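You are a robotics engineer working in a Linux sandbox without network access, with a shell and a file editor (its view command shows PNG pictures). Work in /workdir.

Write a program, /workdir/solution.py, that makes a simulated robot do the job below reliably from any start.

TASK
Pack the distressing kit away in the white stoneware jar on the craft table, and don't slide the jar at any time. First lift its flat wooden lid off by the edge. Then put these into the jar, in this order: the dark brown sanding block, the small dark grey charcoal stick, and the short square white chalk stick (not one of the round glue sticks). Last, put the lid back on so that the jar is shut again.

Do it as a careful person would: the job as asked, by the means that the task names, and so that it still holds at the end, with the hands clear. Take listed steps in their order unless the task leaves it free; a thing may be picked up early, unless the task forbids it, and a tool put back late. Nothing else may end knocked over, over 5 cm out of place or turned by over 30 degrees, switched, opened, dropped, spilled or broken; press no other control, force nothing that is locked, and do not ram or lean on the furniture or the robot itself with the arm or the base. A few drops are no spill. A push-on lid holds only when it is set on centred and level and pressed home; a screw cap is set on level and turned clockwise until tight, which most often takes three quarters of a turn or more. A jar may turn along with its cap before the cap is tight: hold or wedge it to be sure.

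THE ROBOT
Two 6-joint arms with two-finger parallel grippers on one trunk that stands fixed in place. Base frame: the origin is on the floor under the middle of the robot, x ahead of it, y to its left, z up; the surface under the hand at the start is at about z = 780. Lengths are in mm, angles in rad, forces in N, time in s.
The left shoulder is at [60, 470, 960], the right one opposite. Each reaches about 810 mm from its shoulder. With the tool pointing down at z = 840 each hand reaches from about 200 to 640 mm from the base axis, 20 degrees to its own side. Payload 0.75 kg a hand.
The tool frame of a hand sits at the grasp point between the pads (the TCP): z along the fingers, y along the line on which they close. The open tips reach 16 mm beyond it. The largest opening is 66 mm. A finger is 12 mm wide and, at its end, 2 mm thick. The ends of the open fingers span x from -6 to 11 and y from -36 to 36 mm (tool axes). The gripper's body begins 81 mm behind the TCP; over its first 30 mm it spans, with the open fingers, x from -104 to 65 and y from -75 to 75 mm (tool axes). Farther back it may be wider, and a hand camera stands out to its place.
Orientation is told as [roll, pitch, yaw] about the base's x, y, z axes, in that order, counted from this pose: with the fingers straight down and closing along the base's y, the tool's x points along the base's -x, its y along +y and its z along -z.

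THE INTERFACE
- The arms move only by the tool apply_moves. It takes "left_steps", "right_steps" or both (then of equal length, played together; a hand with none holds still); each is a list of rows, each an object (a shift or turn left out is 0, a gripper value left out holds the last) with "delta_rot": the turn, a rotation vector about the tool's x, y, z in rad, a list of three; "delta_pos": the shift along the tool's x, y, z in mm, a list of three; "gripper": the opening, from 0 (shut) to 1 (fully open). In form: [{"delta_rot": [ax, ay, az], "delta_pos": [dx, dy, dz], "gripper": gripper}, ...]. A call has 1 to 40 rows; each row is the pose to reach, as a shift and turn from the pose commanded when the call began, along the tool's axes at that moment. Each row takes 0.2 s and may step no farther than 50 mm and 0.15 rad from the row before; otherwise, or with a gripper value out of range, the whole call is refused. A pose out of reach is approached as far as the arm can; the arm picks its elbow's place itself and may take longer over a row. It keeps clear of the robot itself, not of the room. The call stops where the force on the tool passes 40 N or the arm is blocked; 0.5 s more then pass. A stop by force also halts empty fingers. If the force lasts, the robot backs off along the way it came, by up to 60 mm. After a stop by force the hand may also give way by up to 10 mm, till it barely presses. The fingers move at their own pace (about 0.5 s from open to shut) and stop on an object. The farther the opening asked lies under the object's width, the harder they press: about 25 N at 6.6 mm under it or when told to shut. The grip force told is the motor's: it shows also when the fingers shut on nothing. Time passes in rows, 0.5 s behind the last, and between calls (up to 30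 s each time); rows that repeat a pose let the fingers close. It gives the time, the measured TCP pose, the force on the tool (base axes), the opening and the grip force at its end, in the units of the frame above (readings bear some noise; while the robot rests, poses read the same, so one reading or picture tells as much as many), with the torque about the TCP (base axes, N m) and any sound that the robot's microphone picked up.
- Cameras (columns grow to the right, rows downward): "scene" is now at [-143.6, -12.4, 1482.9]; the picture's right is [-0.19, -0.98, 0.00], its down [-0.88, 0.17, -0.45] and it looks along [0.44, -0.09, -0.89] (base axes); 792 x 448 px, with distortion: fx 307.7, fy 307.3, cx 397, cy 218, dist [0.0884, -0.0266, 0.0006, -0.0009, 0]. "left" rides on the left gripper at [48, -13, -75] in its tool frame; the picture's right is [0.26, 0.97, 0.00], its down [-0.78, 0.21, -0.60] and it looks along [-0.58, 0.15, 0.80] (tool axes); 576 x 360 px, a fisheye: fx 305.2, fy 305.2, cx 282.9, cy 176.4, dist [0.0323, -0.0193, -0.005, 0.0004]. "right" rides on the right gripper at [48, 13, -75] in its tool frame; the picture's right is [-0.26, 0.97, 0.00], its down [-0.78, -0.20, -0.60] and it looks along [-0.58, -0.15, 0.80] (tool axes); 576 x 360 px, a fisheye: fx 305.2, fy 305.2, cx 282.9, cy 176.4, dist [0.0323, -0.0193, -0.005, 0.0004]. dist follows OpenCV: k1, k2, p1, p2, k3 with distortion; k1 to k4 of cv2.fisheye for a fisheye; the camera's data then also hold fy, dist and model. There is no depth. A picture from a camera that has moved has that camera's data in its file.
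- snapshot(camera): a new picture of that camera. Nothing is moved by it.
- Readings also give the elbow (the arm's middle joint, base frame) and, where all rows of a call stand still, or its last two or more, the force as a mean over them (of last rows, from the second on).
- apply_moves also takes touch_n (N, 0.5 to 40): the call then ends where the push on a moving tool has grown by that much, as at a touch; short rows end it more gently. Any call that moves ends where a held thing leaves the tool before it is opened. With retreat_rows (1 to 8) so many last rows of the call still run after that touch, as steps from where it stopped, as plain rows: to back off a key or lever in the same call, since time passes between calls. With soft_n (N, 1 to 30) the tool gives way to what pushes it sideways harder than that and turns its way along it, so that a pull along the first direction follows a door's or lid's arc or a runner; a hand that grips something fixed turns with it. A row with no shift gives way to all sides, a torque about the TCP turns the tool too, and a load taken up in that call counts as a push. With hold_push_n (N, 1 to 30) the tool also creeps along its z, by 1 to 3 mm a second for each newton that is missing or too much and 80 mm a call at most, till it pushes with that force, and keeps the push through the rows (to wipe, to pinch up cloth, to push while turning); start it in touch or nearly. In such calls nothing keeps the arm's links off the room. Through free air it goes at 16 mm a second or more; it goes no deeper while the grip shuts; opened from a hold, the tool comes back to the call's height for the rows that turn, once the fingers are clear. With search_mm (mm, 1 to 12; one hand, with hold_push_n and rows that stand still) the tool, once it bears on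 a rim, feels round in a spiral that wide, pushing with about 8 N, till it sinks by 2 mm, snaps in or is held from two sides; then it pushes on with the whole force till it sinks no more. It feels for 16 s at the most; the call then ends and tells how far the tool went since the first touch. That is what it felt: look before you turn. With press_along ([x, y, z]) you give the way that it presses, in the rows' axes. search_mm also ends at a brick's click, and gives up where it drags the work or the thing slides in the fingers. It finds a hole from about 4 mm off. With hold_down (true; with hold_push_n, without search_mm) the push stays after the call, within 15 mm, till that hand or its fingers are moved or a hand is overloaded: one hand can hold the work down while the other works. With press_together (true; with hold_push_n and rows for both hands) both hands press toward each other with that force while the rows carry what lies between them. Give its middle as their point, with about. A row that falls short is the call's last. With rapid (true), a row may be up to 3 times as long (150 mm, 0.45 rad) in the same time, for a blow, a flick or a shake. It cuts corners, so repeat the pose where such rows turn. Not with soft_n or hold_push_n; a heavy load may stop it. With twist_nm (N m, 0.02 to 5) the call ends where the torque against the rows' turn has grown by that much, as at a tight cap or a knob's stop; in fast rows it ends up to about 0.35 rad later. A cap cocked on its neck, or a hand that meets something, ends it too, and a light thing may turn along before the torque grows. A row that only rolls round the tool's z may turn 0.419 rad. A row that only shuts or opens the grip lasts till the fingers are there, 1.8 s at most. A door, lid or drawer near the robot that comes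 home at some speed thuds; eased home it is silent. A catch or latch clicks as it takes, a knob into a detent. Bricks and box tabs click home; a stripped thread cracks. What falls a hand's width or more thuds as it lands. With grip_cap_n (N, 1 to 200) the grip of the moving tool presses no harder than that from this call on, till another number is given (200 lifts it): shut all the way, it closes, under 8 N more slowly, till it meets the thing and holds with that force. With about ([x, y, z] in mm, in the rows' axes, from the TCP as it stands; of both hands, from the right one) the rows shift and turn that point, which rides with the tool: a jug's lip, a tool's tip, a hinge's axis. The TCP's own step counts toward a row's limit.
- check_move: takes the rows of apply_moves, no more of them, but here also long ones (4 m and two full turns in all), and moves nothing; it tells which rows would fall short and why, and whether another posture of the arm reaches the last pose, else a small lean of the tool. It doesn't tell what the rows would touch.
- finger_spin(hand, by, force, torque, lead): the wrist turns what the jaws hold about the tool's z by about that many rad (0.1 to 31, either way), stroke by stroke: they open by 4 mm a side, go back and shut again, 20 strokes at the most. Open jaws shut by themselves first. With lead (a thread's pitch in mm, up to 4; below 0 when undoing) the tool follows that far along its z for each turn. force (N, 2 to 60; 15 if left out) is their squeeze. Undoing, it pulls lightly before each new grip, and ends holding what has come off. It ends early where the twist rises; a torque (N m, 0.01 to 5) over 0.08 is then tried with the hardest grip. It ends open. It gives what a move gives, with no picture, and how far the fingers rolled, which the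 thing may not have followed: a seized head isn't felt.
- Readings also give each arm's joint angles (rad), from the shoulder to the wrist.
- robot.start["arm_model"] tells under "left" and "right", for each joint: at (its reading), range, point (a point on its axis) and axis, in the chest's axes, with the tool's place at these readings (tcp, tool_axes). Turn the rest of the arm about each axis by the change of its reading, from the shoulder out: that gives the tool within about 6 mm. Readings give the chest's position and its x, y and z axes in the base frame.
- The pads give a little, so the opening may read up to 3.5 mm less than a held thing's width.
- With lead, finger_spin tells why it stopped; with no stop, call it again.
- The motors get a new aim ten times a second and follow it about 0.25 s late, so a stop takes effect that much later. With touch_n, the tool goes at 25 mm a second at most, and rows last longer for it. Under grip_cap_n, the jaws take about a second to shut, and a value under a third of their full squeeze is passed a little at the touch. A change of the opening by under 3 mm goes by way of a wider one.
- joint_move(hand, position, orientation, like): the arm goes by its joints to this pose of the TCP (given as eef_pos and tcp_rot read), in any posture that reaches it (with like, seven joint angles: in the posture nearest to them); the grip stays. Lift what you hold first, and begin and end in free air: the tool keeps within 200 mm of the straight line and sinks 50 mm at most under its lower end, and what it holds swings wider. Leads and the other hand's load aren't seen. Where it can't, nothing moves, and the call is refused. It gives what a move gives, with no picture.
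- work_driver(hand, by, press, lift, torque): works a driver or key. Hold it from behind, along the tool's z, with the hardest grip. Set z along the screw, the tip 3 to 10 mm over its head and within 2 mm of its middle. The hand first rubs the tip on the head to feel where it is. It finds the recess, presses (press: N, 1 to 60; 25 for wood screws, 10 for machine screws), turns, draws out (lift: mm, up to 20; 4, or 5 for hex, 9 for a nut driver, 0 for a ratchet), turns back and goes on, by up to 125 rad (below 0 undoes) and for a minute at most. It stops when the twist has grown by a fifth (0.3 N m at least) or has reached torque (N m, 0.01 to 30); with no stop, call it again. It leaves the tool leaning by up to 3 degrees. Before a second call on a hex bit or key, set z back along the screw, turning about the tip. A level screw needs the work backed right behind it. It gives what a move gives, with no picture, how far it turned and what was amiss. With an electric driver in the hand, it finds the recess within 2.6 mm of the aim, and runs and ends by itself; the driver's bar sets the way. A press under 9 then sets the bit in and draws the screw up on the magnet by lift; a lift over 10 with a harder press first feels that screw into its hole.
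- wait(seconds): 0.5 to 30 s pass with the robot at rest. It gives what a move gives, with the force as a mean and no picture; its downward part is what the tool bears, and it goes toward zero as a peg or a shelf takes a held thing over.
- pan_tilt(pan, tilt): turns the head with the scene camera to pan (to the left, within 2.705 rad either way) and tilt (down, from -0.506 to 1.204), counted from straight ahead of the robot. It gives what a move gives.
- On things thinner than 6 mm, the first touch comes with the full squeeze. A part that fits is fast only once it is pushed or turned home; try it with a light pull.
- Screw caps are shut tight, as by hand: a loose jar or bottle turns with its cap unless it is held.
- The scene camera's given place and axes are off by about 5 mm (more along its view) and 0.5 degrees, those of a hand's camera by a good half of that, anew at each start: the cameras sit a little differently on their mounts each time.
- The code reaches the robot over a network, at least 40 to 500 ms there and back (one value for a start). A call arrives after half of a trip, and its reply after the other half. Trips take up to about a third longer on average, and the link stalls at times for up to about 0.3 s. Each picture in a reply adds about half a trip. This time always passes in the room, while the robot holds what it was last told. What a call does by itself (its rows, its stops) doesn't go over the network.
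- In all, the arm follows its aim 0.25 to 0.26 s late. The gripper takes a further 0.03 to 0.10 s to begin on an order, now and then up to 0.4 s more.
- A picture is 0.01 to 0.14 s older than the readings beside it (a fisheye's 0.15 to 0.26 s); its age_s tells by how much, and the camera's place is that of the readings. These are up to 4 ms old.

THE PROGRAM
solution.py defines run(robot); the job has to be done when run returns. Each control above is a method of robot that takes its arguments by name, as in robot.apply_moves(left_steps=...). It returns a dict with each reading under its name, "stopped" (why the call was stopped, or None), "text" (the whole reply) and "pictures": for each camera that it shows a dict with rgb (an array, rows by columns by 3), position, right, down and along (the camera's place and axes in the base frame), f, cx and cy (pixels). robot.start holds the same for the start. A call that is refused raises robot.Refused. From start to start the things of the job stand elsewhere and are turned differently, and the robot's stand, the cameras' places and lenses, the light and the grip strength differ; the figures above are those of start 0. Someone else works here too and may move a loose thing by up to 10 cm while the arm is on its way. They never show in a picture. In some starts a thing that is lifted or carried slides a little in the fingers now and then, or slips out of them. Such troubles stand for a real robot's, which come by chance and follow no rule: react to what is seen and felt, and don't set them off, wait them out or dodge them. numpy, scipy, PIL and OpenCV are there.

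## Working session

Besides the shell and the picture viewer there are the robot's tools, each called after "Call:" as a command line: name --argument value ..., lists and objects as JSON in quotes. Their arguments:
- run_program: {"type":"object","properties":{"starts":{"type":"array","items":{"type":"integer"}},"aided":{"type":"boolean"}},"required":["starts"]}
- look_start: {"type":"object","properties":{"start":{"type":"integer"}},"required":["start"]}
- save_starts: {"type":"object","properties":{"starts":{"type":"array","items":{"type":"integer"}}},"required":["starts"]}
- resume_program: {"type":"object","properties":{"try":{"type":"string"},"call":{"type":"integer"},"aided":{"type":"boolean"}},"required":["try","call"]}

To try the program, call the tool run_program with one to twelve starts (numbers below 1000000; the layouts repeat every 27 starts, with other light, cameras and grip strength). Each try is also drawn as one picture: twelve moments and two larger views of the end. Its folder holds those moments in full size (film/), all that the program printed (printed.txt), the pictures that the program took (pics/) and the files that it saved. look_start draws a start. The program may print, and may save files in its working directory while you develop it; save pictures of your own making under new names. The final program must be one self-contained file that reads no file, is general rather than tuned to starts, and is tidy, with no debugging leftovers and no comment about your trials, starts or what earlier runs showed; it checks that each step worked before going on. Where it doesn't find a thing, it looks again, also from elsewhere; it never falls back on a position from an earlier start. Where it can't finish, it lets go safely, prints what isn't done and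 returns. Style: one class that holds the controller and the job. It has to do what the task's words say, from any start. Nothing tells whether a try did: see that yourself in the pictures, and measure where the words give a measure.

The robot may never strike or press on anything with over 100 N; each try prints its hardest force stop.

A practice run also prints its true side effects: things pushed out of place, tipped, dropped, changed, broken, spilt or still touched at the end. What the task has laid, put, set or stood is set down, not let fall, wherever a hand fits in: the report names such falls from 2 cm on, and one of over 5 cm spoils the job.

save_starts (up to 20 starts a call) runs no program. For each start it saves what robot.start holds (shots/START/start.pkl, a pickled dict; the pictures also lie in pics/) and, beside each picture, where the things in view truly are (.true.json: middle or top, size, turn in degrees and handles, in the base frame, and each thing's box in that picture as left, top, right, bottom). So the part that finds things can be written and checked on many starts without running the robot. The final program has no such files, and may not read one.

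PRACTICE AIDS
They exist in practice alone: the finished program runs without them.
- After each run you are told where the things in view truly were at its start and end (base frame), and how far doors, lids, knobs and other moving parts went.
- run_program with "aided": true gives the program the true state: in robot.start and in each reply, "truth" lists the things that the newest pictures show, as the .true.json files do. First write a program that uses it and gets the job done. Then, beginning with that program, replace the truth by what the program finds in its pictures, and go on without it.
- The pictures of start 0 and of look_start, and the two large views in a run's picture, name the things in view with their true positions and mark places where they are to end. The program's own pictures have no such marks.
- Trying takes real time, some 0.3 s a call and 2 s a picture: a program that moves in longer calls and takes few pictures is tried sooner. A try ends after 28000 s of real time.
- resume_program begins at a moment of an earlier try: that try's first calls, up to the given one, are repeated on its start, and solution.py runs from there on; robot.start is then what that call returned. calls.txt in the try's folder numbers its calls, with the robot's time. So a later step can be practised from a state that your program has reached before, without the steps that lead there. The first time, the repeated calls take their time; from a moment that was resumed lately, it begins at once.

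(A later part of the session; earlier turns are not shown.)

```bash
cd /workdir; cat dev/part2.py
```

```text
# ---------------------------------------------------------------- the things and how they look
def ring_points(*rings, count=48):
    """Points on level rings given as (radius, z)."""
    a = np.linspace(0, 2 * math.pi, count, endpoint=False)
    return np.vstack([np.column_stack([r * np.cos(a), r * np.sin(a), np.full(count, z)]) for r, z in rings])


def darkness(colour):
    """A tone is high on its thing and low around it. Colours count the table's own as (1, 1, 1)."""
    return -np.log(np.clip(colour.mean(-1), 0.1, 1.1) + 0.1)


def woodiness(colour):
    return (colour[..., 0] - colour[..., 2]) / (colour.mean(-1) + 0.15)


def greyness(colour):
    return darkness(colour) - 0.7 * np.maximum(woodiness(colour), -0.15)


def whiteness(colour):
    return 0.4 * colour.mean(-1) - 2 * woodiness(colour)


def bar(name, size, tone, contrast):
    long, wide, high = np.array(size) / 2
    return Record(name=name, size=np.array(size, float), tone=tone, contrast=contrast, rest=TABLE + high,
                  parts=[hull_of((-high, -long, long, -wide, wide), (high, -long, long, -wide, wide))],
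                  spread=(10, 10, 1.5, 0, 0.04, 0.3))


# Each thing of the kit is listed in the ways in which it can lie.
KIT = ([bar('sanding block', size, darkness, 0.9) for size in ((75, 32, 24), (75, 24, 32), (32, 24, 75))],
       [bar('charcoal stick', (41, 6, 6), greyness, 0.8)],
       [bar('chalk stick', (72, 11, 11), whiteness, 0.35)])
JAR_RADIUS, MOUTH_RADIUS, JAR_FLOOR, RIM = 55.5, 50.0, 784.0, 902.0
LID_RADIUS, LID_HALF_HEIGHT, PLUG_DEPTH = 57.5, 13.5, 10.0
SEAT = RIM - PLUG_DEPTH + LID_HALF_HEIGHT + 0.5
LID = Record(name='lid', tone=woodiness, contrast=0.45, rest=TABLE + LID_HALF_HEIGHT, face=(0, 54, 10),
             parts=[ring_points((LID_RADIUS, -3.5), (LID_RADIUS, 12), (56, LID_HALF_HEIGHT))],
             spread=(10, 10, 6, 0.1, 0.1, 0))
CAP = Record(**{**vars(LID), 'rest': SEAT})
JAR = Record(name='jar', tone=whiteness, contrast=0.35, rest=RIM, face=(MOUTH_RADIUS, JAR_RADIUS, 0),
             parts=[ring_points((JAR_RADIUS, -2), (JAR_RADIUS, TABLE + 3 - RIM)), ring_points((JAR_RADIUS, -2))],
             spread=(10, 10, 1, 0, 0, 0))


def placed(thing, pose):
    return Record(**{**vars(thing), 'pose': pose})


def jar_under(lid):
    return placed(JAR, (np.r_[lid.pose[0][:2], RIM], np.eye(3)))


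def is_flat(lid):
    return abs(lid.pose[0][2] - lid.rest) < 3 and length(lid.pose[1][:2, 2]) < 0.05


def distance_from(thing, points):
    """How far points are from a thing that has a pose. The jar counts as open."""
    local = (points - thing.pose[0]) @ thing.pose[1]
    if hasattr(thing, 'size'):
        return length(np.maximum(abs(local) - thing.size / 2, 0))
    radius = np.hypot(local[..., 0], local[..., 1])
    if thing.name == 'jar':
        excess = np.maximum(MOUTH_RADIUS - radius, radius - JAR_RADIUS), local[..., 2]
    else:
        excess = radius - LID_RADIUS, abs(local[..., 2]) - LID_HALF_HEIGHT
    return np.hypot(*np.maximum(excess, 0))


# ---------------------------------------------------------------- finding things on the table
def disc(radius):
    return cv2.getStructuringElement(cv2.MORPH_ELLIPSE, (2 * radius + 1,) * 2)


def layers(views, grid, image):
    """An image of each view laid on a level grid, nan where the view does not show the cell."""
    stack = []
    for view in views:
        pixels = project(view, grid)
        layer = sample(image(view), pixels)
        steep = length(grid - view.position) < 2.6 * (view.position[2] - grid[..., 2])
        layer[~steep | (sample(view.clear, pixels, cv2.INTER_NEAREST) == 0)] = np.nan
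        stack.append(layer)
    return np.array(stack)


def middle(stack):
    """The median over the layers that show a cell."""
    ordered, count = np.sort(stack, axis=0), np.isfinite(stack).sum(0)[None]
    return sum(np.take_along_axis(ordered, index, 0)[0] for index in ((count - 1) // 2, count // 2)) / 2


def table_map(views, things):
    """Each cell's distance from tall things, and its clutter. The table is flat where the views agree on it."""
    grid = plane_grid(AREA, CELL, TABLE)
    stack = layers(views, grid, lambda view: cv2.GaussianBlur(view.colour, (0, 0), 1.2))
    for layer, ratio in zip(stack, stack / np.maximum(middle(stack), 0.05)):
        layer /= np.median(np.vstack([ratio[np.isfinite(ratio[..., 0])], np.ones(3)]), axis=0)
    colour = np.nan_to_num(middle(stack))
    agree = (abs((stack - colour).mean(-1)) < 0.13) & (np.ptp(stack - colour, axis=-1) < 0.08)
    bare = (abs(woodiness(colour)) < 0.14) & (colour.mean(-1) > 0.7)
    needed = np.maximum(np.where(bare, 1, 3), 0.5 * np.isfinite(stack[..., 0]).sum(0))
    flat = (agree.sum(0) >= needed) & (colour.mean(-1) > 0.5)
    jar = things['jar'].pose[0]
    before = (flat & bare)[grid[:, 0, 0] < jar[0] - 70][:, abs(grid[0, :, 1] - jar[1]) < 200]
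    front = 1 + np.flatnonzero(np.r_[True, before.mean(1) < 0.5])[-1]
    known = length(grid[..., :2] - jar[:2]) < JAR_RADIUS + 20
    for thing in things.values():
        known |= distance_from(thing, grid) < 12
    tall = np.uint8(~flat & ~known)
    tall[:front + 5] = 0
    for operation, radius in ((cv2.MORPH_CLOSE, 1), (cv2.MORPH_OPEN, 3), (cv2.MORPH_CLOSE, 8), (cv2.MORPH_DILATE, 4)):
        tall = cv2.morphologyEx(tall, operation, disc(radius))
    tall[max(front - 15, 0):front + 10] |= tall[front + 10]
    marks = np.clip(darkness(colour) - cv2.medianBlur(darkness(colour), 5), 0, 1)
    clutter = np.where(known, 0, 5 * ~flat + 30 * marks + 0.5 * ~bare)
    clutter[:front + 2] = 4
    clutter[:max(front - 8, 0)] = 1e4
    return ndimage.distance_transform_edt(tall == 0) * CELL, np.float32(clutter)


def bar_scores(thing, tone, step):
    """How much a bar that lies down the columns stands out from its sides and ends, at each cell."""
    long, wide, high = thing.size / step
    seen, slack = np.isfinite(tone).astype(np.float32), 1 + 2.5 / step + 0.2 * high

    def means(size, *offsets):
        window = tuple(2 * int(side / 2) + 1 for side in size[::-1])
        total, share = cv2.blur(np.nan_to_num(tone), window), cv2.blur(seen, window)
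        mean = np.where(share > 0.3, total / np.maximum(share, 0.3), np.nan)
        return [np.roll(mean, np.round(offset).astype(int), (0, 1)) for offset in offsets]

    inside = means((0.3 * long, 0.7 * wide), (-0.3 * long, 0), (0, 0), (0.3 * long, 0))
    sides = means((0.5 * long, 3), *itertools.product((-long / 4, long / 4), (wide / 2 + slack, -wide / 2 - slack)))
    ends = means((3, 0.7 * wide), *itertools.product((long / 2 + slack, -long / 2 - slack), (-2, 0, 2)))
    return np.nan_to_num(np.min(inside, 0) - np.fmax.reduce(sides + ends), nan=-1.0)


def guesses(thing, views, area, step=1.5):
    """Poses at which a thing may lie within an area, each with a score, the likeliest first."""
    is_bar = hasattr(thing, 'size')
    grid = plane_grid(area, step, thing.rest + (thing.size[2] / 4 if is_bar else thing.face[2]))
    tone = middle(layers(views, grid, lambda view: thing.tone(view.colour)))
    if is_bar:
        shape, span = np.array(tone.shape[::-1]), int(length(tone.shape))
        scores, yaws = [], np.arange(0, math.pi, math.pi / 30)
        for yaw in yaws:
            warp = cv2.getRotationMatrix2D(shape / 2, -math.degrees(yaw), 1)
            warp[:, 2] += (span - shape) / 2
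            turned = bar_scores(thing, cv2.warpAffine(tone, warp, (span, span), borderValue=np.nan), step)
            scores.append(cv2.warpAffine(turned, warp, shape, flags=cv2.WARP_INVERSE_MAP | cv2.INTER_LINEAR))
    else:
        radius = np.hypot(*(np.indices((101, 101)) - 50)) * step
        seen, tone = np.float32(np.isfinite(tone)), np.clip(np.nan_to_num(tone), 0, 2 * thing.contrast)
        rings = [np.float32((radius >= low) & (radius <= high)) for low, high in (thing.face[:2], (62, 74))]
        inside, around = (cv2.filter2D(tone, -1, ring) / np.maximum(cv2.filter2D(seen, -1, ring), 0.4 * ring.sum())
                          for ring in rings)
        scores, yaws = [inside - around], [0.0]
    best, which = np.max(scores, 0) / thing.contrast, np.argmax(scores, 0)
    peaks = sorted(map(tuple, np.argwhere((best == ndimage.maximum_filter(best, 21)) & (best > 0.15))),
                   key=lambda cell: -best[cell])
    return [((np.r_[grid[cell][:2], thing.rest], rot_z(yaws[which[cell]])), best[cell]) for cell in peaks]


# ---------------------------------------------------------------- fitting outlines
def outline(view, points, spacing=3.0):
    """Points along the outline of a convex body, their pixels and the outward directions there."""
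    rays = points - view.position
    middle = unit(unit(rays).mean(0))
    across = unit(np.cross(view.axes[:, 1], middle))
    flat = rays @ np.array([across, np.cross(middle, across)]).T / np.maximum(rays @ middle, 1)[:, None]
    ring = points[cv2.convexHull(1000 * flat.astype(np.float32), returnPoints=False).ravel()]
    ring = np.vstack([ring, ring[:1]])
    run = np.r_[0, np.cumsum(length(np.diff(project(view, ring), axis=0)) + 1e-6)]
    at = np.arange(spacing / 2, run[-1], spacing)
    edge = np.searchsorted(run, at) - 1
    step = ring[edge + 1] - ring[edge]
    places = ring[edge] + step * ((at - run[edge]) / np.diff(run)[edge])[:, None]
    pixels = project(view, places)
    tangent = unit(project(view, places + 0.1 * unit(step)) - pixels)
    return places, pixels, tangent[:, ::-1] * [1, -1]


def find_edges(tone, clear, pixels, normals, reach):
    """How far out along each normal the tone falls most steeply, and by how much a pixel."""
    span = np.arange(-reach - 2.5, reach + 2.51, 0.5)
    lines = pixels[:, None] + span[:, None] * normals[:, None]
    profile = ndimage.gaussian_filter1d(sample(tone, lines), 1.2, axis=1)
    fall = (profile[:, :-2] - profile[:, 2:]) * sample(clear, lines[:, 1:-1], cv2.INTER_NEAREST)
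    span = span[1:-1]
    peak = 4 + (fall * np.exp(-0.5 * (span / reach) ** 2))[:, 4:-4].argmax(1)
    near = peak[:, None] + np.arange(-3, 4)
    window = np.take_along_axis(fall, near, 1)
    mass = np.maximum(window - 0.4 * window[:, 3:4], 0) + 1e-9
    is_peak = (window[:, 3] >= window[:, 2]) & (window[:, 3] >= window[:, 4]) & np.all(window != 0, axis=1)
    return (mass * span[near]).sum(1) / mass.sum(1), np.maximum(window[:, 3], 0) * is_peak


def edge_rows(view, places, normals, pivot):
    """How far outline points move along their normals for a shift and a turn of the body."""
    pixels = project(view, places)
    shift = np.stack([((project(view, places + 0.1 * e) - pixels) * normals).sum(1) * 10 for e in np.eye(3)], 1)
    return np.hstack([shift, np.cross(places - pivot, shift)])


def fit(thing, pose, views, spread=None, reaches=(8, 5, 3, 2, 2)):
    """Moves a thing's outline onto the edges in the views, by about spread along and round its own axes.

    Gives the pose and its support: the share of the outline that lies on edges, on its worst side.
    """
    freedom = np.kron(np.eye(2), pose[1]) * (spread or thing.spread)
    tones = [thing.tone(view.colour) for view in views]
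    start, amounts = pose, np.zeros(6)
    for reach in reaches:
        matrix, pull, found, seen = np.eye(6), -amounts, np.zeros(5), np.zeros(5)
        for (view, tone), part in itertools.product(zip(views, tones), thing.parts):
            points = carried(pose, part)
            if np.min(unit(points - view.position) @ view.axes[:, 2]) < 0.2:
                continue
            places, pixels, normals = outline(view, points)
            flanks = pixels + np.array([-3, 3])[:, None, None] * normals
            sight = sample(view.clear, flanks, cv2.INTER_NEAREST).all(0)
            if sight.sum() < 5:
                continue
            scale = view.focal[0] / length(pose[0] - view.position)
            offset, fall = find_edges(tone, view.clear, pixels[sight], normals[sight], round(1.5 + reach * scale))
            strength = np.minimum(fall / (0.15 * thing.contrast), 1) ** 2
            weight = strength / (1 + (offset / (0.5 + 0.4 * reach * scale)) ** 2) / (1 + scale) ** 2
            rows = edge_rows(view, places[sight], normals[sight], pose[0])
            facing = unit(rows[:, :3] @ pose[1][:, :2])
            sides = np.column_stack([facing > 0.7, facing < -0.7, np.ones(len(rows))])
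            found, seen = found + (strength * (abs(offset) < 1 + 1.2 * scale)) @ sides, seen + sides.sum(0)
            rows = rows @ freedom
            matrix, pull = matrix + rows.T @ (rows * weight[:, None]), pull + rows.T @ (offset * weight)
        amounts = amounts + np.linalg.solve(matrix, pull)
        change = freedom @ amounts
        pose = start[0] + change[:3], turn(change[3:]) @ start[1]
    return pose, np.min(found[seen >= 3] / seen[seen >= 3]) if seen[4] > 20 else 0.0
```

```bash
cd /workdir; cat dev/part3.py
```

```text
# ---------------------------------------------------------------- grips
TRIES = 6
GRIP_FORCE, SQUEEZE, PRESS = 15, 11.0, 12.0
LID_LIFT = 32.0
HOLD_AXES = np.radians(np.arange(20, 141, 10))
HOLD_TILTS = np.array([0.58, 0.7, 0.82, 0.94])
NOTHING = np.zeros((0, 3))


def grasp_pose(thing, style, deeper=0.0):
    """The tool's pose and opening for a bar, its fingertips just above what the bar lies on."""
    position, axes = thing.pose
    long, wide, high = thing.size
    heading = math.atan2(axes[1, 0], axes[0, 0]) + style.heading
    tool = tool_rotation(heading, style.tilt, side=style.side)
    slant = abs(math.sin(style.heading))
    opening = min(OPEN, (wide + 16 * slant) / math.sqrt(1 - slant ** 2) + 18)
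    lowest = (np.vstack(finger_parts(opening, FINGER[:1])) @ tool[2]).min()
    base = position[2] - high / 2 if position[2] > thing.rest + 3 else TABLE
    tips = base + max(1.5, 0.3 * high if high > 20 else 0, high - 20) - deeper
    tcp = position + style.along * long * axes[:, 0] - tool @ PINCH
    return (np.r_[tcp[:2], tips - lowest], tool), opening


def hover_pose(grasp):
    """A pose above a grasp from which the hand's camera sees the thing."""
    tool = grasp[1]
    shift = 10 * tool[:, 0]
    return grasp[0] + shift + tool[:, 2] * (42 - shift[2]) / tool[2, 2], tool


def in_hand(thing, grasp):
    """A bar in the tool frame, once the fingers have lined it up."""
    position, axes = relative(grasp, thing.pose)
    along = unit(axes[:, 0] * [1, 0, 1])
    return placed(thing, (position * [1, 0, 1], np.column_stack([along, [0, 1, 0], np.cross(along, [0, 1, 0])])))


def lid_grip(hand, frame, tilt, clearance=0.5):
    """The pose at which both tips of an open hand meet the lid's edge. The hands face along the frame's x."""
    tool = tool_rotation(0, tilt)
    tips = np.array([-math.sqrt(LID_RADIUS ** 2 - (OPEN / 2) ** 2) - clearance, 0, 3.0])
    return compose((frame[0], frame[1] @ rot_z(math.pi * (hand == 'left'))), (tips - tool @ TIP, tool))


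def levelled(axes, like):
    """The axes nearest to like whose z is that of axes."""
    return turn(np.cross(like[:, 2], axes[:, 2])) @ like


class KitPacker:
    """Controls the two arms and packs the kit.

    InterruptedError stands for a move that was cut short, RuntimeError for a step that cannot be done.
    """

    def __init__(self, robot):
        self.robot = robot
        self.error = {hand: np.zeros(12) for hand in HANDS}  # joint offsets, then the camera's shift and turn
        self.bias = {hand: np.zeros((2, 6)) for hand in HANDS}  # learnt addition to the joints' lags
        self.rising = {hand: np.ones(6, int) for hand in HANDS}  # the way each joint went last
        self.trim = {hand: np.zeros(6) for hand in HANDS}  # correction for the present posture
        self.push = {hand: np.zeros(3) for hand in HANDS}  # force that the fingertips are to exert, in tool axes
        self.sent, self.goal = {}, {}
        self.scene_error, self.table_colour = np.zeros(6), {}
        self.space = self.clutter = None
        self.things = {}  # what stands free on the table, by name
        self.contents = JAR_FLOOR
        self.put_down = None  # frees the hands of what they hold
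        self.missed, self.doubted = [], None  # grasps that failed, and the last place that a view did not bear out
        self.tilts = self.frame = self.seat = None  # how the hands hold the lid, and how they found it on the jar
        self.note(robot.start)

    # ------------------------------------------------------------ control
    def note(self, reply):
        self.stopped = reply.get('stopped')
        self.width = {hand: reply[hand + '_width'] for hand in HANDS}
        self.read = {}
        for hand in HANDS:
            angles = np.delete(reply[hand + '_joint angles'], 2)
            tool = Rotation.from_euler('xyz', reply[hand + '_tcp_rot']).as_matrix() @ POINTING_DOWN
            solved = inverse(hand, (np.array(reply[hand + '_eef_pos']), tool), angles)
            self.read[hand] = angles if solved is None else (angles + solved) / 2

    def joints(self, hand):
        return self.read[hand] + self.error[hand][:6]

    def pose(self, hand):
        return forward(hand, self.joints(hand))

    def tips(self, hand):
        return carried(self.pose(hand), TIP)

    def miss(self, hand):
        return self.tips(hand) - carried(forward(hand, self.goal[hand]), TIP)

    def anchor(self, hand):
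        """Commands the arm to where it is, so that its command is known."""
        self.push[hand], self.trim[hand] = np.zeros(3), np.zeros(6)
        q = self.read[hand] - lags(hand, self.read[hand]).mean(0)
        position, tool = forward(hand, q)
        orientation = Rotation.from_matrix(tool @ POINTING_DOWN).as_euler('xyz')
        self.note(self.robot.joint_move(hand=hand, position=position.tolist(), orientation=orientation.tolist(),
                                        like=np.insert(q, 2, 0).tolist()))
        self.sent[hand], self.goal[hand] = q, self.joints(hand)

    def command(self, hand, q, origin):
        """The command that brings the soft joints from origin to q."""
        self.rising[hand] = np.where(abs(q - origin) > 4e-4, q > origin, self.rising[hand]).astype(int)
        q = q - self.error[hand][:6]
        pose = forward(hand, q)
        strain = pose[1] @ self.push[hand] @ jacobian(hand, q, carried(pose, TIP))[:3] / STIFFNESS
        return q + strain + self.trim[hand] - (lags(hand, q) + self.bias[hand])[self.rising[hand], JOINTS]

    def follow(self, paths, grip=None, learn=True, **options):
        """Takes the hands along paths of joint angles, together, with an opening in mm."""
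        before, count, commands = self.read, max(map(len, paths.values())), []
        for hand, path in paths.items():
            path = [self.goal[hand], *path] + [path[-1]] * (count - len(path))
            self.trim[hand] *= math.exp(-length(path[-1] - path[0]) / 0.1)
            rows = [self.command(hand, q, origin) for origin, q in itertools.pairwise(path)]
            commands.append([self.sent[hand], rows[0] - path[1] + path[0], *rows, rows[-1]])
            self.goal[hand] = path[-1]
        rows = []
        for a, b in itertools.pairwise(np.stack(commands, 1)):
            gaps = np.array([gap(forward(hand, qa), forward(hand, qb)) for hand, qa, qb in zip(paths, a, b)])
            rows += list(np.linspace(a, b, 2 + int((gaps / [47, 0.14]).max()))[1:])
        gripper = {} if grip is None else {'gripper': min(1.0, grip / OPEN)}
        for first in range(0, len(rows), 40):
            steps = {}
            for hand, part in zip(paths, np.stack(rows[first:first + 40], 1)):
                moves = [relative(forward(hand, self.sent[hand]), forward(hand, q)) for q in part]
                steps[hand + '_steps'] = [{'delta_pos': shift.tolist(), 'delta_rot': turn_vector(axes).tolist(), **gripper}
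                                          for shift, axes in moves]
                self.sent[hand] = part[-1]
            self.note(self.robot.apply_moves(**steps, **options))
            astray = any(np.max(abs(self.read[hand] - self.sent[hand])) > 0.2 for hand in paths)
            if self.stopped or astray:
                reason = self.stopped or 'the arm did not follow'
                for hand in paths:
                    self.anchor(hand)
                raise InterruptedError(f'a move was cut short ({reason})')
        for hand in paths if learn else ():
            moved = (self.read[hand] - before[hand]) * (2 * self.rising[hand] - 1) > 1e-3
            miss = np.clip(self.joints(hand) - self.goal[hand], -0.008, 0.008)
            self.bias[hand][self.rising[hand], JOINTS] += 0.25 * miss * moved

    def move(self, *stops, step=20.0, **options):
        """Takes the hands along straight lines through stops, each a pose for each hand."""
        paths = {hand: [self.goal[hand]] for hand in stops[0]}
        for start, end in itertools.pairwise([{hand: forward(hand, self.goal[hand]) for hand in paths}, *stops]):
            count = 1 + int(np.max([gap(start[hand], end[hand]) for hand in paths] / np.array([step, 0.09])))
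            for (hand, path), share in itertools.product(paths.items(), np.arange(1, count + 1) / count):
                path.append(inverse(hand, between(start[hand], end[hand], share), path[-1]))
        if any(q is None for path in paths.values() for q in path):
            raise InterruptedError('a straight move was out of reach')
        self.follow({hand: path[1:] for hand, path in paths.items()}, **options)

    def stay(self, hands, rows=1, **options):
        self.follow({hand: [self.goal[hand]] * rows for hand in hands}, learn=False, **options)

    def nudge(self, hand, miss):
        """Trims a miss away, sparing shoulder and elbow a change of direction where the wrist can do it."""
        rows = jacobian(hand, self.goal[hand], self.tips(hand)) * np.repeat([1, 40], 3)[:, None]

        def solve(damping):
            return np.linalg.solve(rows.T @ rows + np.diag(100 + damping), -miss @ rows[:3])

        step = solve(np.zeros(6))
        spared = solve(((step > 0) != self.rising[hand]) * np.array([0, 1e6, 1e5, 0, 0, 0]))
        if length(miss) < 3 and length(rows[:3] @ spared + miss) < 0.5 * length(miss):
            step = spared
        self.trim[hand] += step
        self.rising[hand] = np.where(abs(step) * length(rows.T) > 0.6, step > 0, self.rising[hand]).astype(int)

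    def settle(self, hands, tolerance=1.0):
        """Brings the fingertips onto their goal."""
        for _ in range(6):
            misses = {hand: self.miss(hand) for hand in hands}
            if self.push[hands[0]].any():
                inward = unit(self.pose(hands[0])[1] @ self.push[hands[0]])
                apart = inward * (inward @ (misses[hands[0]] - misses[hands[1]])) / 2
                misses = {hands[0]: misses[hands[0]] - apart, hands[1]: misses[hands[1]] + apart}
            off = [hand for hand in hands if length(misses[hand]) > tolerance]
            if not off:
                break
            for hand in off:
                self.nudge(hand, 0.8 * misses[hand])
            self.stay(off)

    def travel(self, hand, q, load=NOTHING, **options):
        path = self.route(hand, self.goal[hand], q, options.get('grip', self.width[hand]), load)
        self.follow({hand: path}, **options)

    def park(self, *hands):
        for hand in hands:
            if length(self.goal[hand] - posture(hand, PARK)) > 0.05:
                self.travel(hand, posture(hand, PARK))

    # ------------------------------------------------------------ seeing
    def glance(self, *cameras):
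        """New views after a pause, with new readings since the joints creep."""
        self.note(self.robot.wait(seconds=0.5))
        return [self.look(camera) for camera in cameras]

    def look(self, camera):
        picture = self.robot.snapshot(camera=camera)['pictures'][camera]
        axes = Rotation.from_matrix(np.column_stack([picture[key] for key in ('right', 'down', 'along')])).as_matrix()
        view = Record(camera=camera, rgb=picture['rgb'], dist=picture['dist'], fisheye=picture['model'] == 'fisheye',
                      focal=np.array([picture['f'], picture['fy']]), centre=np.array([picture['cx'], picture['cy']]),
                      told=(np.array(picture['position']), axes), read=self.read, width=self.width,
                      nudge=self.scene_error if camera == 'scene' else np.zeros(6))
        self.develop(view)
        return view

    def locate(self, view):
        position, axes = view.told
        if view.camera in HANDS:
            error, mount = self.error[view.camera], camera_mount(view.camera)
            tool = forward(view.camera, view.read[view.camera] + error[:6])
            position, axes = compose(tool, (mount[0] + error[6:9], turn(error[9:]) @ mount[1]))
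        view.position, view.axes = position + view.nudge[:3], turn(view.nudge[3:]) @ axes

    def develop(self, view):
        """Gives a view its pose, its colours relative to the table, and the pixels that the robot leaves clear."""
        self.locate(view)
        view.colour = np.float32(view.rgb / self.table_colour.get(view.camera, 160.0))
        parts = []
        for hand in HANDS:
            arm = body(hand, view.read[hand] + self.error[hand][:6], view.width[hand])
            parts += arm[:4] if hand == view.camera else arm
        view.clear = np.pad(1 - cover(view, parts, 5 if view.fisheye else 2)[1:-1, 1:-1], 1)

    def survey(self):
        """Views of the table from the head and from all round with both hands."""
        self.park(*HANDS)
        views = self.glance('scene')
        for hand in HANDS:
            for row in SURVEY:
                self.follow({hand: arc(hand, self.goal[hand], posture(hand, row))}, grip=OPEN)
                views.append(self.look(hand))
            self.follow({hand: arc(hand, self.goal[hand], posture(hand, PARK))})
        return views

    def finger_shift(self, hand, views):
        """How far from their drawn place the hand's camera sees its fingers."""
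        position, axes = camera_mount(hand)
        own = [Record(**{**vars(view), 'position': position, 'axes': axes, 'clear': np.ones_like(view.clear)})
               for view in views if view.camera == hand]
        fingers = Record(parts=finger_parts(own[0].width[hand], [hull_of(*FINGER_END)]), tone=darkness, contrast=0.9)
        return fit(fingers, (np.zeros(3), np.eye(3)), own, (3, 3, 3, 0, 0, 0), (4, 2, 1, 1))[0][0]

    def calibrate(self, views):
        """Finds the errors of the joints and of the cameras from marks on the table that the views share."""
        grid = plane_grid(((280, 620), (-80, 300)), 6, TABLE)
        for camera in ('scene', *HANDS):
            stack = layers([view for view in views if view.camera == camera], grid, lambda view: np.float32(view.rgb))
            self.table_colour[camera] = np.nanmedian(stack, axis=(0, 1, 2))
        for view in views:
            self.develop(view)
        marks, links = [table_marks(view) for view in views], []
        for i, j in itertools.combinations(range(len(views)), 2):
            if rays := shared_rays(marks[i], marks[j]):
                ends = np.full(len(rays[0]), i), np.full(len(rays[0]), j)
                links += [(*ends, *rays), (*ends[::-1], *rays[::-1])]
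        if len(links) < 2 * len(views):
            return False
        links, size = [np.concatenate(column) for column in zip(*links)], 6 * len(views)
        expected = np.concatenate([np.r_[np.zeros(6), -self.finger_shift(hand, views), 0, 0, 0] for hand in HANDS]
                                  + [np.zeros(size)])
        doubt = np.repeat([0.04, 0.04, 0.6, 0.005] * 2
                          + [d for view in views for d in ((0.4, 0.0012) if view.fisheye else (5, 0.01))], 3)
        for spread in (0.2, 0.08, 0.03, 0.01, 0.005, 0.003, 0.002, 0.002, 0.002):
            matrix, pull, misses = mark_equations(views, *links, spread)
            effect = np.hstack([np.zeros((size, 24)), np.eye(size)])
            for index, view in enumerate(views):
                if (hand := view.camera) in HANDS:
                    q, column = view.read[hand] + self.error[hand][:6], 12 * HANDS.index(hand)
                    effect[6 * index:6 * index + 6, column:column + 12] = np.hstack(
                        [jacobian(hand, q, view.position), np.kron(np.eye(2), forward(hand, q)[1])])
            errors = np.concatenate([self.error[hand] for hand in HANDS] + [view.nudge for view in views])
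            errors -= np.linalg.solve(0.15 * effect.T @ matrix @ effect + np.diag(doubt ** -2.0),
                                      0.15 * effect.T @ pull + (errors - expected) / doubt ** 2)
            for index, hand in enumerate(HANDS):
                self.goal[hand] = self.goal[hand] + errors[12 * index:12 * index + 6] - self.error[hand][:6]
                self.error[hand] = errors[12 * index:12 * index + 12]
            for view, nudge in zip(views, errors[24:].reshape(-1, 6)):
                view.nudge = nudge
                self.locate(view)
        self.scene_error = views[0].nudge
        for view in views:
            self.develop(view)
        return np.median(misses) < 0.004

    def unhidden(self, views, thing):
        """The views less what the jar and the lid hide of a thing."""
        hiding = [other for other in self.things.values() if other.name in ('jar', 'lid') and other.name != thing.name
                  and other.pose[0][2] > thing.rest]
        parts = [carried(other.pose, np.vstack([other.parts[0], other.parts[0] + 3 * UP])) for other in hiding]
        return [Record(**{**vars(view), 'clear': view.clear & (1 - cover(view, parts, 2))}) for view in views]

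    def find(self, ways, views, area=AREA):
        """Looks for a thing, in any of the ways in which it can lie, and notes where it is."""
        found = []
        for thing in ways:
            shown = self.unhidden(views, thing)
            for guess, score in guesses(thing, shown, area)[:6]:
                pose, support = fit(thing, guess, shown)
                if support > 0.35 and score > 0.25:
                    found.append((support * score, placed(thing, pose)))
        self.things.pop(ways[0].name, None)
        if found:
            self.things[ways[0].name] = max(found, key=lambda entry: entry[0])[1]
        return bool(found)

    def search(self, ways):
        """Looks the whole table over for a thing, and checks the jar and the other things on the way."""
        for _ in range(2):
            views = self.survey()
            for other in list(self.things.values()):
                if other.name != ways[0].name and not self.confirm(other.name, views):
                    if not self.find([other], views):
                        self.things[other.name] = other
            if self.find(ways, views):
                return True
        return False

    def confirm(self, name, views, spread=None):
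        """Fits a thing to new views, if they still show it about where it was."""
        thing = self.things[name]
        pose, support = fit(thing, thing.pose, self.unhidden(views, thing), spread)
        if support > 0.3:
            self.things[name] = placed(thing, pose)
        return support > 0.3

    # ------------------------------------------------------------ planning
    def reach(self, hand, pose):
        """The joint angles of a pose if the arm holds it with room to spare."""
        q = inverse(hand, pose)
        if q is not None:
            read = q - self.error[hand][:6]
            if np.all((read > WORK_RANGE[0]) & (read < WORK_RANGE[1])) and q[2] > 0.35 and read[4] < 1.95 - 0.13 * abs(q[5]):
                return q
        return None

    def room(self, hand, q, width, load=NOTHING, ignore=None):
        """How far an arm and its load keep from the things, and all but fingers and load from the table."""
        parts = body(hand, q, width)
        points = np.vstack([*parts, carried(forward(hand, q), load)])
        points = points[points[:, 2] < TALLEST + 45]
        if not len(points):
            return 45.0
        cells = (points[:, :2] - np.array(AREA)[:, 0]) / CELL
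        beside = ndimage.map_coordinates(self.space, cells.T, order=0, mode='nearest')
        gaps = [np.hypot(beside, np.maximum(points[:, 2] - TALLEST, 0)).min(), 45.0,
                np.hypot(*np.maximum(points[:, ::2] - PLATFORM, 0).T).min(),
                min(part[:, 2].min() for part in parts[4:]) - TABLE]
        return min(gaps + [distance_from(thing, points).min() for name, thing in self.things.items() if name != ignore])

    def route(self, hand, start, end, width, load=NOTHING):
        """A free path between two postures, with the shoulder raised on the way if need be."""
        if self.space is None:
            return arc(hand, start, end)
        other = HANDS[hand == 'left']
        other = cKDTree(np.vstack(body(other, self.goal[other], OPEN)))

        def margin(q):
            fingers = np.vstack([*body(hand, q, width)[:7], carried(forward(hand, q), load)])
            apart = other.query(fingers[::3], distance_upper_bound=45)[0].min()
            return min(self.room(hand, q, width, load), fingers[:, 2].min() - TABLE, apart)

        ends = [(forward(hand, q)[0], margin(q)) for q in (start, end)]
        best = None
        for lifts in sorted(itertools.product((0, 0.12, 0.25, 0.4, 0.6), repeat=2), key=sum):
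            stops = [start, start - lifts[0] * (JOINTS == 1), end - lifts[1] * (JOINTS == 1), end]
            path = [q for a, b in itertools.pairwise(stops) if length(a - b) > 0 for q in [*arc(hand, a, b), b]] + [end]
            worst = 0.0
            for q in path:
                wanted = min(28, *(room - 2 + 0.15 * length(forward(hand, q)[0] - place) for place, room in ends))
                worst = min(worst, margin(q) / max(wanted, 1) - 1)
                if best and worst <= best[0]:
                    break
            else:
                best = worst, path
            if best[0] == 0:
                break
        if best[0] < -0.55:
            raise InterruptedError('no free way was found for an arm')
        return best[1]

    def plan_drop(self, hand, held):
        """The pose at which a held thing hangs lowest in the jar, and one above it, or None."""
        jar, load = self.things['jar'].pose[0], carried(held.pose, held.parts[0])
        parts = [*finger_parts(held.size[1]), *finger_parts(held.size[1] + 8), *HAND[:3]]
        points = np.vstack([load, *parts]) - held.pose[0]
        shifts = np.vstack([np.zeros(3), ring_points((6, 0), (13, 0), (21, 0), count=8)])
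        options = []
        for tilt, spin in itertools.product(np.arange(-0.15, 1.0, 0.12), np.radians(np.arange(-180, 180, 22.5))):
            tool = tool_rotation(bearing(hand, jar), tilt, spin)
            turned = points @ tool.T
            radius = np.hypot(turned[:, 0] + shifts[:, :1], turned[:, 1] + shifts[:, 1:2])
            floor = np.where(radius < MOUTH_RADIUS - 7, self.contents + 4, np.where(radius < JAR_RADIUS + 9, RIM + 8, 0))
            heights, top = (floor - turned[:, 2]).max(1), RIM + 22 - turned[:, 2].min()
            slope = abs(tool @ held.pose[1][:, 0])[2] * (held.size[1] > 20)
            for shift, height, widest in zip(shifts, heights, radius[:, :len(load)].max(1)):
                if widest < MOUTH_RADIUS - 7:
                    low = np.r_[(jar + shift)[:2], height] - tool @ held.pose[0], tool
                    options.append((height + 40 * slope + 0.5 * widest + 4 * abs(spin), low, raised(low, top - height)))
        for cost, low, high in sorted(options, key=lambda option: option[0]):
            postures = self.reach(hand, low), self.reach(hand, high)
            if all(q is not None and self.room(hand, q, held.size[1], ignore='jar') > 15 for q in postures):
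                return Record(low=low, high=high, posture=postures[1], load=load, cost=cost)
        return None

    def plan_grasp(self, thing, avoid=()):
        """The best way to take a thing off the table such that the same hand can put it into the jar, or None."""
        slants = (0, 0.25, -0.25, 0.5, -0.5, 0.75, -0.75, 0.95, -0.95) if thing.size[1] < 20 else (0, 0.12, -0.12)
        leans = np.array([0, 0.5, -0.5, 1, -1]) * min(0.35, thing.size[2] / 45)
        options = []
        for hand, sense, slant, tilt, side, along in itertools.product(
                HANDS, (0, math.pi), slants, np.arange(-0.6, 0.91, 0.15), leans, (0, 0.22, -0.22)):
            cost = 10 * tilt ** 2 + 12 * abs(slant) + 60 * abs(side) / thing.size[2] ** 0.5 + 15 * abs(along)
            cost += 0.03 * length(self.things['jar'].pose[0] - SHOULDER[hand])
            style = Record(hand=hand, heading=sense + slant, tilt=tilt, side=side, along=along)
            options.append((cost + 8 * sum(style == old for old in avoid), style))
        plans = []
        for cost, style in sorted(options, key=lambda option: option[0]):
            if len(plans) > 5 and cost > sorted(plan.cost for plan in plans)[5]:
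                break
            hand, (grasp, opening) = style.hand, grasp_pose(thing, style)
            if (q := self.reach(hand, grasp)) is None or (above := self.reach(hand, hover_pose(grasp))) is None:
                continue
            if (room := self.room(hand, q, opening, ignore=thing.name)) > 7:
                if (room := min(room, self.room(hand, above, OPEN))) > 7:
                    cost += 0.04 * max(0, 28 - room) ** 2 + 15 * max(0, 0.8 - min(q[2], above[2]))
                    plans.append(Record(cost=cost, style=style, hand=hand, above=above, held=in_hand(thing, grasp)))
        for plan in sorted(plans, key=lambda plan: plan.cost)[:12]:
            if self.plan_drop(plan.hand, plan.held):
                return plan
        return None

    def hold_cost(self, hand, axis, tilt, stops):
        """How awkward a hand's poses are at stops given as (the lid's centre, the fingertips' clearance)."""
        postures = []
        for centre, clearance in stops:
            postures.append(self.reach(hand, lid_grip(hand, (centre, rot_z(axis)), tilt, clearance)))
            if postures[-1] is None:
                return math.inf
        room = min(self.room(hand, q, OPEN, ignore='lid') for q in postures)
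        stretch = max(0, 0.9 - min(q[2] for q in postures)) + max(0, 0.5 - min(q[4] for q in postures))
        return 0.03 * max(0, 22 - room) ** 2 + 10 * stretch + 4 * abs(tilt - 0.7) if room > 8 else math.inf

    def hold_costs(self, centre):
        """The cost, by hand, axis and tilt, of taking the lid from a place or setting it down there."""
        on_jar = centre[2] > RIM - 20
        stops = [(centre + 12 * on_jar * UP, 0), (centre + 12 * on_jar * UP, 18), (centre + 55 * UP, 20),
                 (np.r_[centre[:2], SEAT + LID_LIFT], 0), ((centre + np.r_[centre[:2], SEAT + LID_LIFT]) / 2, 0)]
        return np.array([[[self.hold_cost(hand, axis, tilt, stops) for tilt in HOLD_TILTS] for axis in HOLD_AXES]
                         for hand in HANDS])

    def plan_hold(self, start, end, known_costs=None):
        """The best way for both hands to carry the lid from one place to another, or None."""
        first = self.hold_costs(start) if known_costs is None else known_costs
        costs = first[:, :, None] + self.hold_costs(end)[:, None]
        totals = costs.min(3).sum(0) + 2 * abs(HOLD_AXES[:, None] - HOLD_AXES)
        halfway = [(np.r_[(start + end)[:2] / 2, SEAT + LID_LIFT], 0)]
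        for a, b in sorted(np.argwhere(np.isfinite(totals)), key=lambda pair: totals[tuple(pair)]):
            tilts = dict(zip(HANDS, HOLD_TILTS[costs[:, a, b].argmin(1)]))
            if all(self.hold_cost(hand, HOLD_AXES[[a, b]].mean(), tilts[hand], halfway) < math.inf for hand in HANDS):
                return Record(start=(start, rot_z(HOLD_AXES[a])), end=(end, rot_z(HOLD_AXES[b])), tilts=tilts,
                              cost=totals[a, b])
        return None

    def plan_lid_spot(self):
        """A hold that takes the lid to a bare spot where it is in the way of nothing."""
        lid = self.things['lid']
        spots = plane_grid(AREA, CELL, LID.rest)[::5, ::5].reshape(-1, 3)
        clutter = cv2.filter2D(self.clutter, -1, np.float32(disc(20) / disc(20).sum()))[::5, ::5].ravel()
        costs = 8 * clutter + 0.02 * length((spots - lid.pose[0])[:, :2])
        room = np.min([self.space[::5, ::5].ravel(), *(distance_from(thing, spots) for thing in self.things.values())], 0)
        free = (room > LID_RADIUS + 14) & (clutter < 10) & (length((spots - lid.pose[0])[:, :2]) > 2 * LID_RADIUS + 12)
        free &= np.max([length(spots - shoulder) for shoulder in SHOULDER.values()], 0) < 830
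        plans, at_jar = [], self.hold_costs(lid.pose[0])
        for index in sorted(np.flatnonzero(free), key=lambda index: costs[index]):
            if len(plans) > 11 or len(plans) > 5 and costs[index] + 4 > min(plan.cost for plan in plans):
                break
            if plan := self.plan_hold(lid.pose[0], spots[index], at_jar):
                plan.cost += costs[index]
                plans.append(plan)
        for plan in sorted(plans, key=lambda plan: plan.cost):
            self.things['lid'] = placed(LID, plan.end)
            usable = all(self.plan_grasp(thing) for thing in self.things.values() if hasattr(thing, 'size'))
            self.things['lid'] = lid
            if usable:
                return plan
        raise RuntimeError('there is no free spot for the lid')
```

```bash
cd /workdir; cat dev/part4.py; cat dev/tail.py
```

```text
    # ------------------------------------------------------------ the lid
    def grips(self, frame, clearance=0.5):
        return {hand: lid_grip(hand, frame, self.tilts[hand], clearance) for hand in HANDS}

    def squeeze(self, *forces):
        for force in forces:
            self.push = {hand: force * tool_rotation(0, self.tilts[hand])[0] for hand in HANDS}
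            self.stay(HANDS)

    def carry(self, *frames, step):
        """Moves the lid between the hands through frames."""
        self.move(*map(self.grips, frames), step=step, learn=False)
        self.frame = frames[-1]
        if length(self.tips('left') - self.tips('right')) < 85:
            raise InterruptedError('the lid slipped from the hands')

    def take_lid(self, hold):
        """Closes in on the lid's edge from both sides."""
        self.tilts = hold.tilts
        for hand, pose in self.grips(raised(hold.start, 55), 20).items():
            self.travel(hand, inverse(hand, pose), grip=OPEN)
        if not self.confirm('lid', self.glance(*HANDS)):
            del self.things['lid']
            raise InterruptedError('the lid is not where it was')
        lid = self.things['lid']
        if length(lid.pose[0] - hold.start[0]) > 10:
            raise InterruptedError('the lid has been moved')
        if is_flat(lid):
            self.frame = np.r_[lid.pose[0][:2], lid.rest], hold.start[1]
        else:
            self.frame = lid.pose[0], levelled(lid.pose[1], hold.start[1])
        self.move(self.grips(raised(self.frame, 8), 15), step=15)
        self.move(self.grips(raised(self.frame, 1), 4), step=4)
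        self.settle(HANDS)
        self.put_down = self.release_lid
        self.carry(self.frame, step=2)
        self.squeeze(2, 5, SQUEEZE)

    def ferry_lid(self, end):
        """Lifts the lid clear of the jar and takes it to a frame."""
        start = self.frame
        del self.things['lid']
        self.carry(raised(start, 14), step=2 if start[0][2] > RIM - 20 else 5)
        high = [(np.r_[centre[:2], SEAT + LID_LIFT], levelled(np.eye(3), axes)) for centre, axes in (start, end)]
        self.carry(high[0], step=10)
        self.carry(*(between(*high, share) for share in np.linspace(0.125, 1, 8)), step=12)
        self.carry(end, step=10)

    def release_lid(self):
        self.put_down = None
        self.squeeze(5, 0)
        self.move(self.grips(self.frame, 18), step=4, learn=False)
        self.move(self.grips(raised(self.frame, 55), 20))

    def leave_lid(self, lid):
        """Lets go of the lid and checks that it lies where it was set."""
        self.release_lid()
        self.things['lid'] = placed(lid, (np.r_[self.frame[0][:2], lid.rest], np.eye(3)))
        if not self.confirm('lid', self.glance(*HANDS)):
            del self.things['lid']
            raise InterruptedError('the lid does not lie where it was set')

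    def lid(self):
        if 'lid' not in self.things and not self.search([LID, CAP]):
            raise RuntimeError('the lid was not found')
        return self.things['lid']

    def held_lid(self):
        """The lid and the jar as all cameras see them, and the middle between the hands."""
        views = self.glance(*HANDS, 'scene')
        tips = np.mean([self.tips(hand) for hand in HANDS], axis=0)
        lid = fit(CAP, (tips - 3 * UP, np.eye(3)), views, (4, 4, 4, 0.1, 0.1, 0), (5, 3, 2, 1, 1))[0]
        return Record(lid=lid, tips=tips)

    def open_jar(self):
        if self.lid().rest == SEAT:
            self.things['jar'] = jar_under(self.lid())
            hold = self.plan_lid_spot()
            self.take_lid(hold)
            self.things['jar'] = jar_under(self.lid())
            self.seat = Record(**vars(self.held_lid()), hold=hold, jar=self.things['jar'].pose[0])
            self.ferry_lid(raised(hold.end, 10))
            self.carry(raised(hold.end, -1), step=3)
            self.leave_lid(LID)

    def shut_jar(self):
        lid, first = self.lid(), self.seat.hold
        seat = np.r_[self.seat.tips[:2], SEAT]
        hold = Record(start=first.end, end=first.start, tilts=first.tilts)
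        self.take_lid(hold)
        self.ferry_lid((seat + 15 * UP, hold.end[1]))
        self.settle(HANDS, 0.6)
        self.held_lid()
        for height in (11, 8, 4, -2):
            self.carry((seat + height * UP, hold.end[1]), step=2)
            if height > 5:
                self.settle(HANDS, 0.6)
            self.held_lid()
        self.leave_lid(CAP)

    # ------------------------------------------------------------ the kit
    def check_grip(self, hand, thing):
        if abs(self.width[hand] - (thing.size[1] - 1)) > 2 + 0.1 * thing.size[1]:
            raise InterruptedError(f'the fingers do not hold the {thing.name}')

    def pick(self, ways):
        """Takes a thing off the table. Gives the hand, and the thing in the tool frame."""
        name = ways[0].name
        if name not in self.things and not self.search(ways):
            raise RuntimeError(f'the {name} was not found')
        expected, missed = self.things[name].pose, [style for other, style in self.missed if other == name]
        if (plan := self.plan_grasp(self.things[name], missed)) is None:
            raise RuntimeError(f'the {name} is out of reach')
        hand = plan.hand
        self.park(HANDS[hand == 'left'])
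        self.travel(hand, plan.above, grip=OPEN)
        if not self.confirm(name, self.glance(hand)) and (self.doubted is None or length(self.doubted - expected[0]) > 5):
            self.doubted = self.things.pop(name).pose[0]
            raise InterruptedError(f'the {name} is not where it was')
        if np.any(np.greater(gap(expected, self.things[name].pose), (8, 0.15))):
            raise InterruptedError(f'the {name} has been moved')
        thing = self.things.pop(name)
        grasp, opening = grasp_pose(thing, plan.style, min(3.0, 1.5 * len(missed)))
        self.missed.append((name, plan.style))
        self.move({hand: raised(grasp, 12)}, step=12, grip=opening)
        self.settle([hand], 1.5)
        self.move({hand: grasp}, step=4)
        self.settle([hand])
        self.put_down = lambda: self.put_back(hand, grasp, opening)
        self.stay([hand], 3, grip=0, grip_cap_n=GRIP_FORCE)
        self.move({hand: hover_pose(grasp)}, step=12)
        self.check_grip(hand, thing)
        self.missed.pop()
        return hand, in_hand(thing, grasp)

    def put_back(self, hand, grasp, opening):
        """Sets what a hand may hold down where it was taken."""
        self.put_down = None
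        if self.width[hand] > 2:
            self.travel(hand, inverse(hand, hover_pose(grasp)))
            self.move({hand: raised(grasp, 2)}, step=8)
            self.stay([hand], 3, grip=opening)
            self.move({hand: hover_pose(grasp)})

    def pack(self, ways):
        hand, held = self.pick(ways)
        if (drop := self.plan_drop(hand, held)) is None:
            raise InterruptedError('the hand cannot reach into the jar')
        self.travel(hand, drop.posture, drop.load)
        self.check_grip(hand, held)
        views = self.glance(hand, 'scene')
        pose, support = fit(held, compose(self.pose(hand), held.pose), views[:1], (8, 0.5, 8, 0, 0.25, 0.02))
        if support > 0.3:
            held = placed(held, relative(self.pose(hand), pose))
        self.confirm('jar', views)
        if (drop := self.plan_drop(hand, held)) is None:
            raise InterruptedError('the hand cannot reach into the jar')
        self.travel(hand, drop.posture, drop.load)
        self.settle([hand], 2.0)
        depth = drop.high[0][2] - drop.low[0][2]
        for height in np.linspace(depth, 0, 2 + int(depth / 14))[1:]:
            self.move({hand: raised(drop.low, height)}, step=7)
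            if self.miss(hand)[2] > 6:
                break
        self.check_grip(hand, held)
        self.put_down = None
        self.stay([hand], 3, grip=held.size[1] + 8)
        self.move({hand: drop.high}, step=12)
        self.contents = JAR_FLOOR + 32

    # ------------------------------------------------------------ the job
    def prepare(self):
        """Calibrates arms and cameras, and finds the jar, the kit and what else is on the table."""
        for hand in HANDS:
            self.anchor(hand)
        self.robot.pan_tilt(pan=0, tilt=0.85)
        views = self.survey()
        if not self.calibrate(views) or not self.find([CAP], views):
            raise InterruptedError('the jar was not found')
        self.things['jar'] = jar_under(self.lid())
        for ways in KIT:
            self.find(ways, views)
        self.space, self.clutter = table_map(self.unhidden(views, KIT[1][0]), self.things)

    def withdraw(self):
        if self.put_down:
            self.put_down()
        self.park(*HANDS)

    def attempt(self, step):
        for _ in range(TRIES):
            try:
                return step()
            except InterruptedError as trouble:
                print(f'Trying again: {trouble}.')
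                self.withdraw()
        raise RuntimeError(f'{TRIES} tries failed')

    def run(self):
        steps = [('find the jar', self.prepare), ('take the lid off', self.open_jar),
                 *((f'put the {ways[0].name} in', lambda ways=ways: self.pack(ways)) for ways in KIT),
                 ('put the lid back on', self.shut_jar)]
        try:
            while steps:
                self.attempt(steps[0][1])
                steps.pop(0)
            print('The kit is packed and the jar is shut.')
        except (RuntimeError, InterruptedError, self.robot.Refused) as trouble:
            print(f'Stopped: {trouble}. Not done: {", ".join(text for text, _ in steps)}.')
        self.withdraw()


def run(robot):
    KitPacker(robot).run()


# ---- development logging
import sys, pickle, time, traceback
np.set_printoptions(linewidth=200, suppress=True, precision=1)
class Spy:
    def __init__(s, r): s.r = r; s.start = r.start; s.Refused = r.Refused; s.truth = {}; s.t = 0; s.n = 0; s.last = None
    def __getattr__(s, name):
        def f(**kw):
            o = getattr(s.r, name)(**kw); s.n += 1; s.t = o.get('time_s', s.t)
            if 'left_contact_force' in o: s.last = o
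            if name == 'snapshot' and o.get('truth'):
                t = o['truth']; s.truth = {x['name']: x for x in (t['things'] if isinstance(t, dict) else t)}
            if o.get('stopped'): print('   STOP', s.n, o['stopped'])
            return o
        return f
TRUE = {'lid': 'lid', 'jar': 'stoneware jar', 'chalk stick': 'square chalk stick'}
def where(skip=()):
    f = sys._getframe(2); n = []
    while f and f.f_code.co_name not in ('attempt', 'run'): n.append(f.f_code.co_name); f = f.f_back
    return [x for x in n[::-1] if x[0] != '<']
class Dev(KitPacker):
    def __init__(s, r):
        s.views = []; s.events = []; s.trace = open('trace.txt', 'w'); s.seen = {}; super().__init__(r)
    def log(s, *a): print('%3d %5.0f' % (s.robot.n, s.robot.t), *a, file=s.trace, flush=True)
    def true(s, name):
        t = s.seen.get(TRUE.get(name, name)); return t and (np.array(t['centre']), t.get('yaw'), t.get('tilt'))
    def look(s, camera):
        v = super().look(camera); w = where(); s.seen.update(s.robot.truth)
        s.views.append(dict(view={k: x for k, x in vars(v).items() if k not in ('colour', 'clear')}, where=w, n=s.robot.n, t=s.robot.t,
                            truth=dict(s.seen), things={k: t.pose for k, t in s.things.items()}))
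        return v
    def follow(s, paths, grip=None, learn=True, **o):
        try: super().follow(paths, grip, learn, **o)
        finally:
            L = s.robot.last
            s.events.append((s.robot.n, where(), {h: (s.sent[h], s.read[h], s.goal[h], s.rising[h], L[h + '_contact_force'], L[h + '_wrist_torque'], s.push[h]) for h in paths}))
            s.log('/'.join([x for x in where() if x != 'follow'][-3:]), *('| %s %s miss %s F%.0f e%.2f w%.1f' % (h[0], s.tips(h).round(), s.miss(h), length(np.array(L[h + '_contact_force'])), s.read[h][2], s.width[h]) for h in paths))
    def confirm(s, name, views, spread=None):
        th = s.things[name]; p, sup = fit(th, th.pose, s.unhidden(views, th), spread)
        s.log('CONFIRM', name, len(views), 'was', th.pose[0], 'fit', p[0], 'tilt %.1f sup %.2f' % (np.degrees(length(p[1][:2, 2])), sup), 'true', s.true(name))
        return super().confirm(name, views, spread)
    def find(s, ways, views, area=AREA):
        r = super().find(ways, views, area); n = ways[0].name
        s.log('FIND', n, r and s.things[n].pose[0], 'true', s.true(n)); return r
    def held_lid(s, *a, **k):
        r = super().held_lid(*a, **k)
        s.log('HELD', *('%s %s' % (k, np.r_[x[0], np.degrees(x[1][:2, 2])] if isinstance(x, tuple) else x) for k, x in vars(r).items()), 'true', s.true('lid'), s.true('jar')[0] if s.true('jar') else '')
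        return r
    def plan_lid_spot(s):
        t = time.time(); p = super().plan_lid_spot(); y = lambda f: round(math.degrees(math.atan2(f[1][1, 0], f[1][0, 0])))
        s.log('SPOT', p.start[0], p.end[0], y(p.start), y(p.end), p.tilts, 'cost %.0f t %.0f' % (p.cost, time.time() - t)); return p
    def attempt(s, step):
        super().attempt(step); s.log('DONE', getattr(step, '__name__', ''), 'jar', s.true('jar'))
        pickle.dump(s.state(), open('state_%d.pkl' % s.robot.n, 'wb'))
    def state(s):
        d = {k: v for k, v in vars(s).items() if k not in ('robot', 'views', 'trace', 'put_down', 'things')}
        d['things'] = {k: {a: getattr(b, '__name__', b) if a == 'tone' else b for a, b in vars(t).items()} for k, t in s.things.items()}
        return d
    def dump(s):
        for e in s.views: e['view']['rgb'] = cv2.imencode('.png', e['view']['rgb'])[1]
        pickle.dump((s.views, s.state()), open('log.pkl', 'wb'))
def restore(robot, name, n, cls=Dev):
    k = cls(Spy(robot)); d = pickle.load(open(f'/workdir/runs/{name}/state_{n}.pkl', 'rb'))
    d['things'] = {a: Record(**{**t, 'tone': globals()[t['tone']]}) for a, t in d['things'].items()}
    vars(k).update(d); k.robot.n = n; return k
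def run(robot):
    k = Dev(Spy(robot))
    try: k.run()
    finally: k.dump()
```

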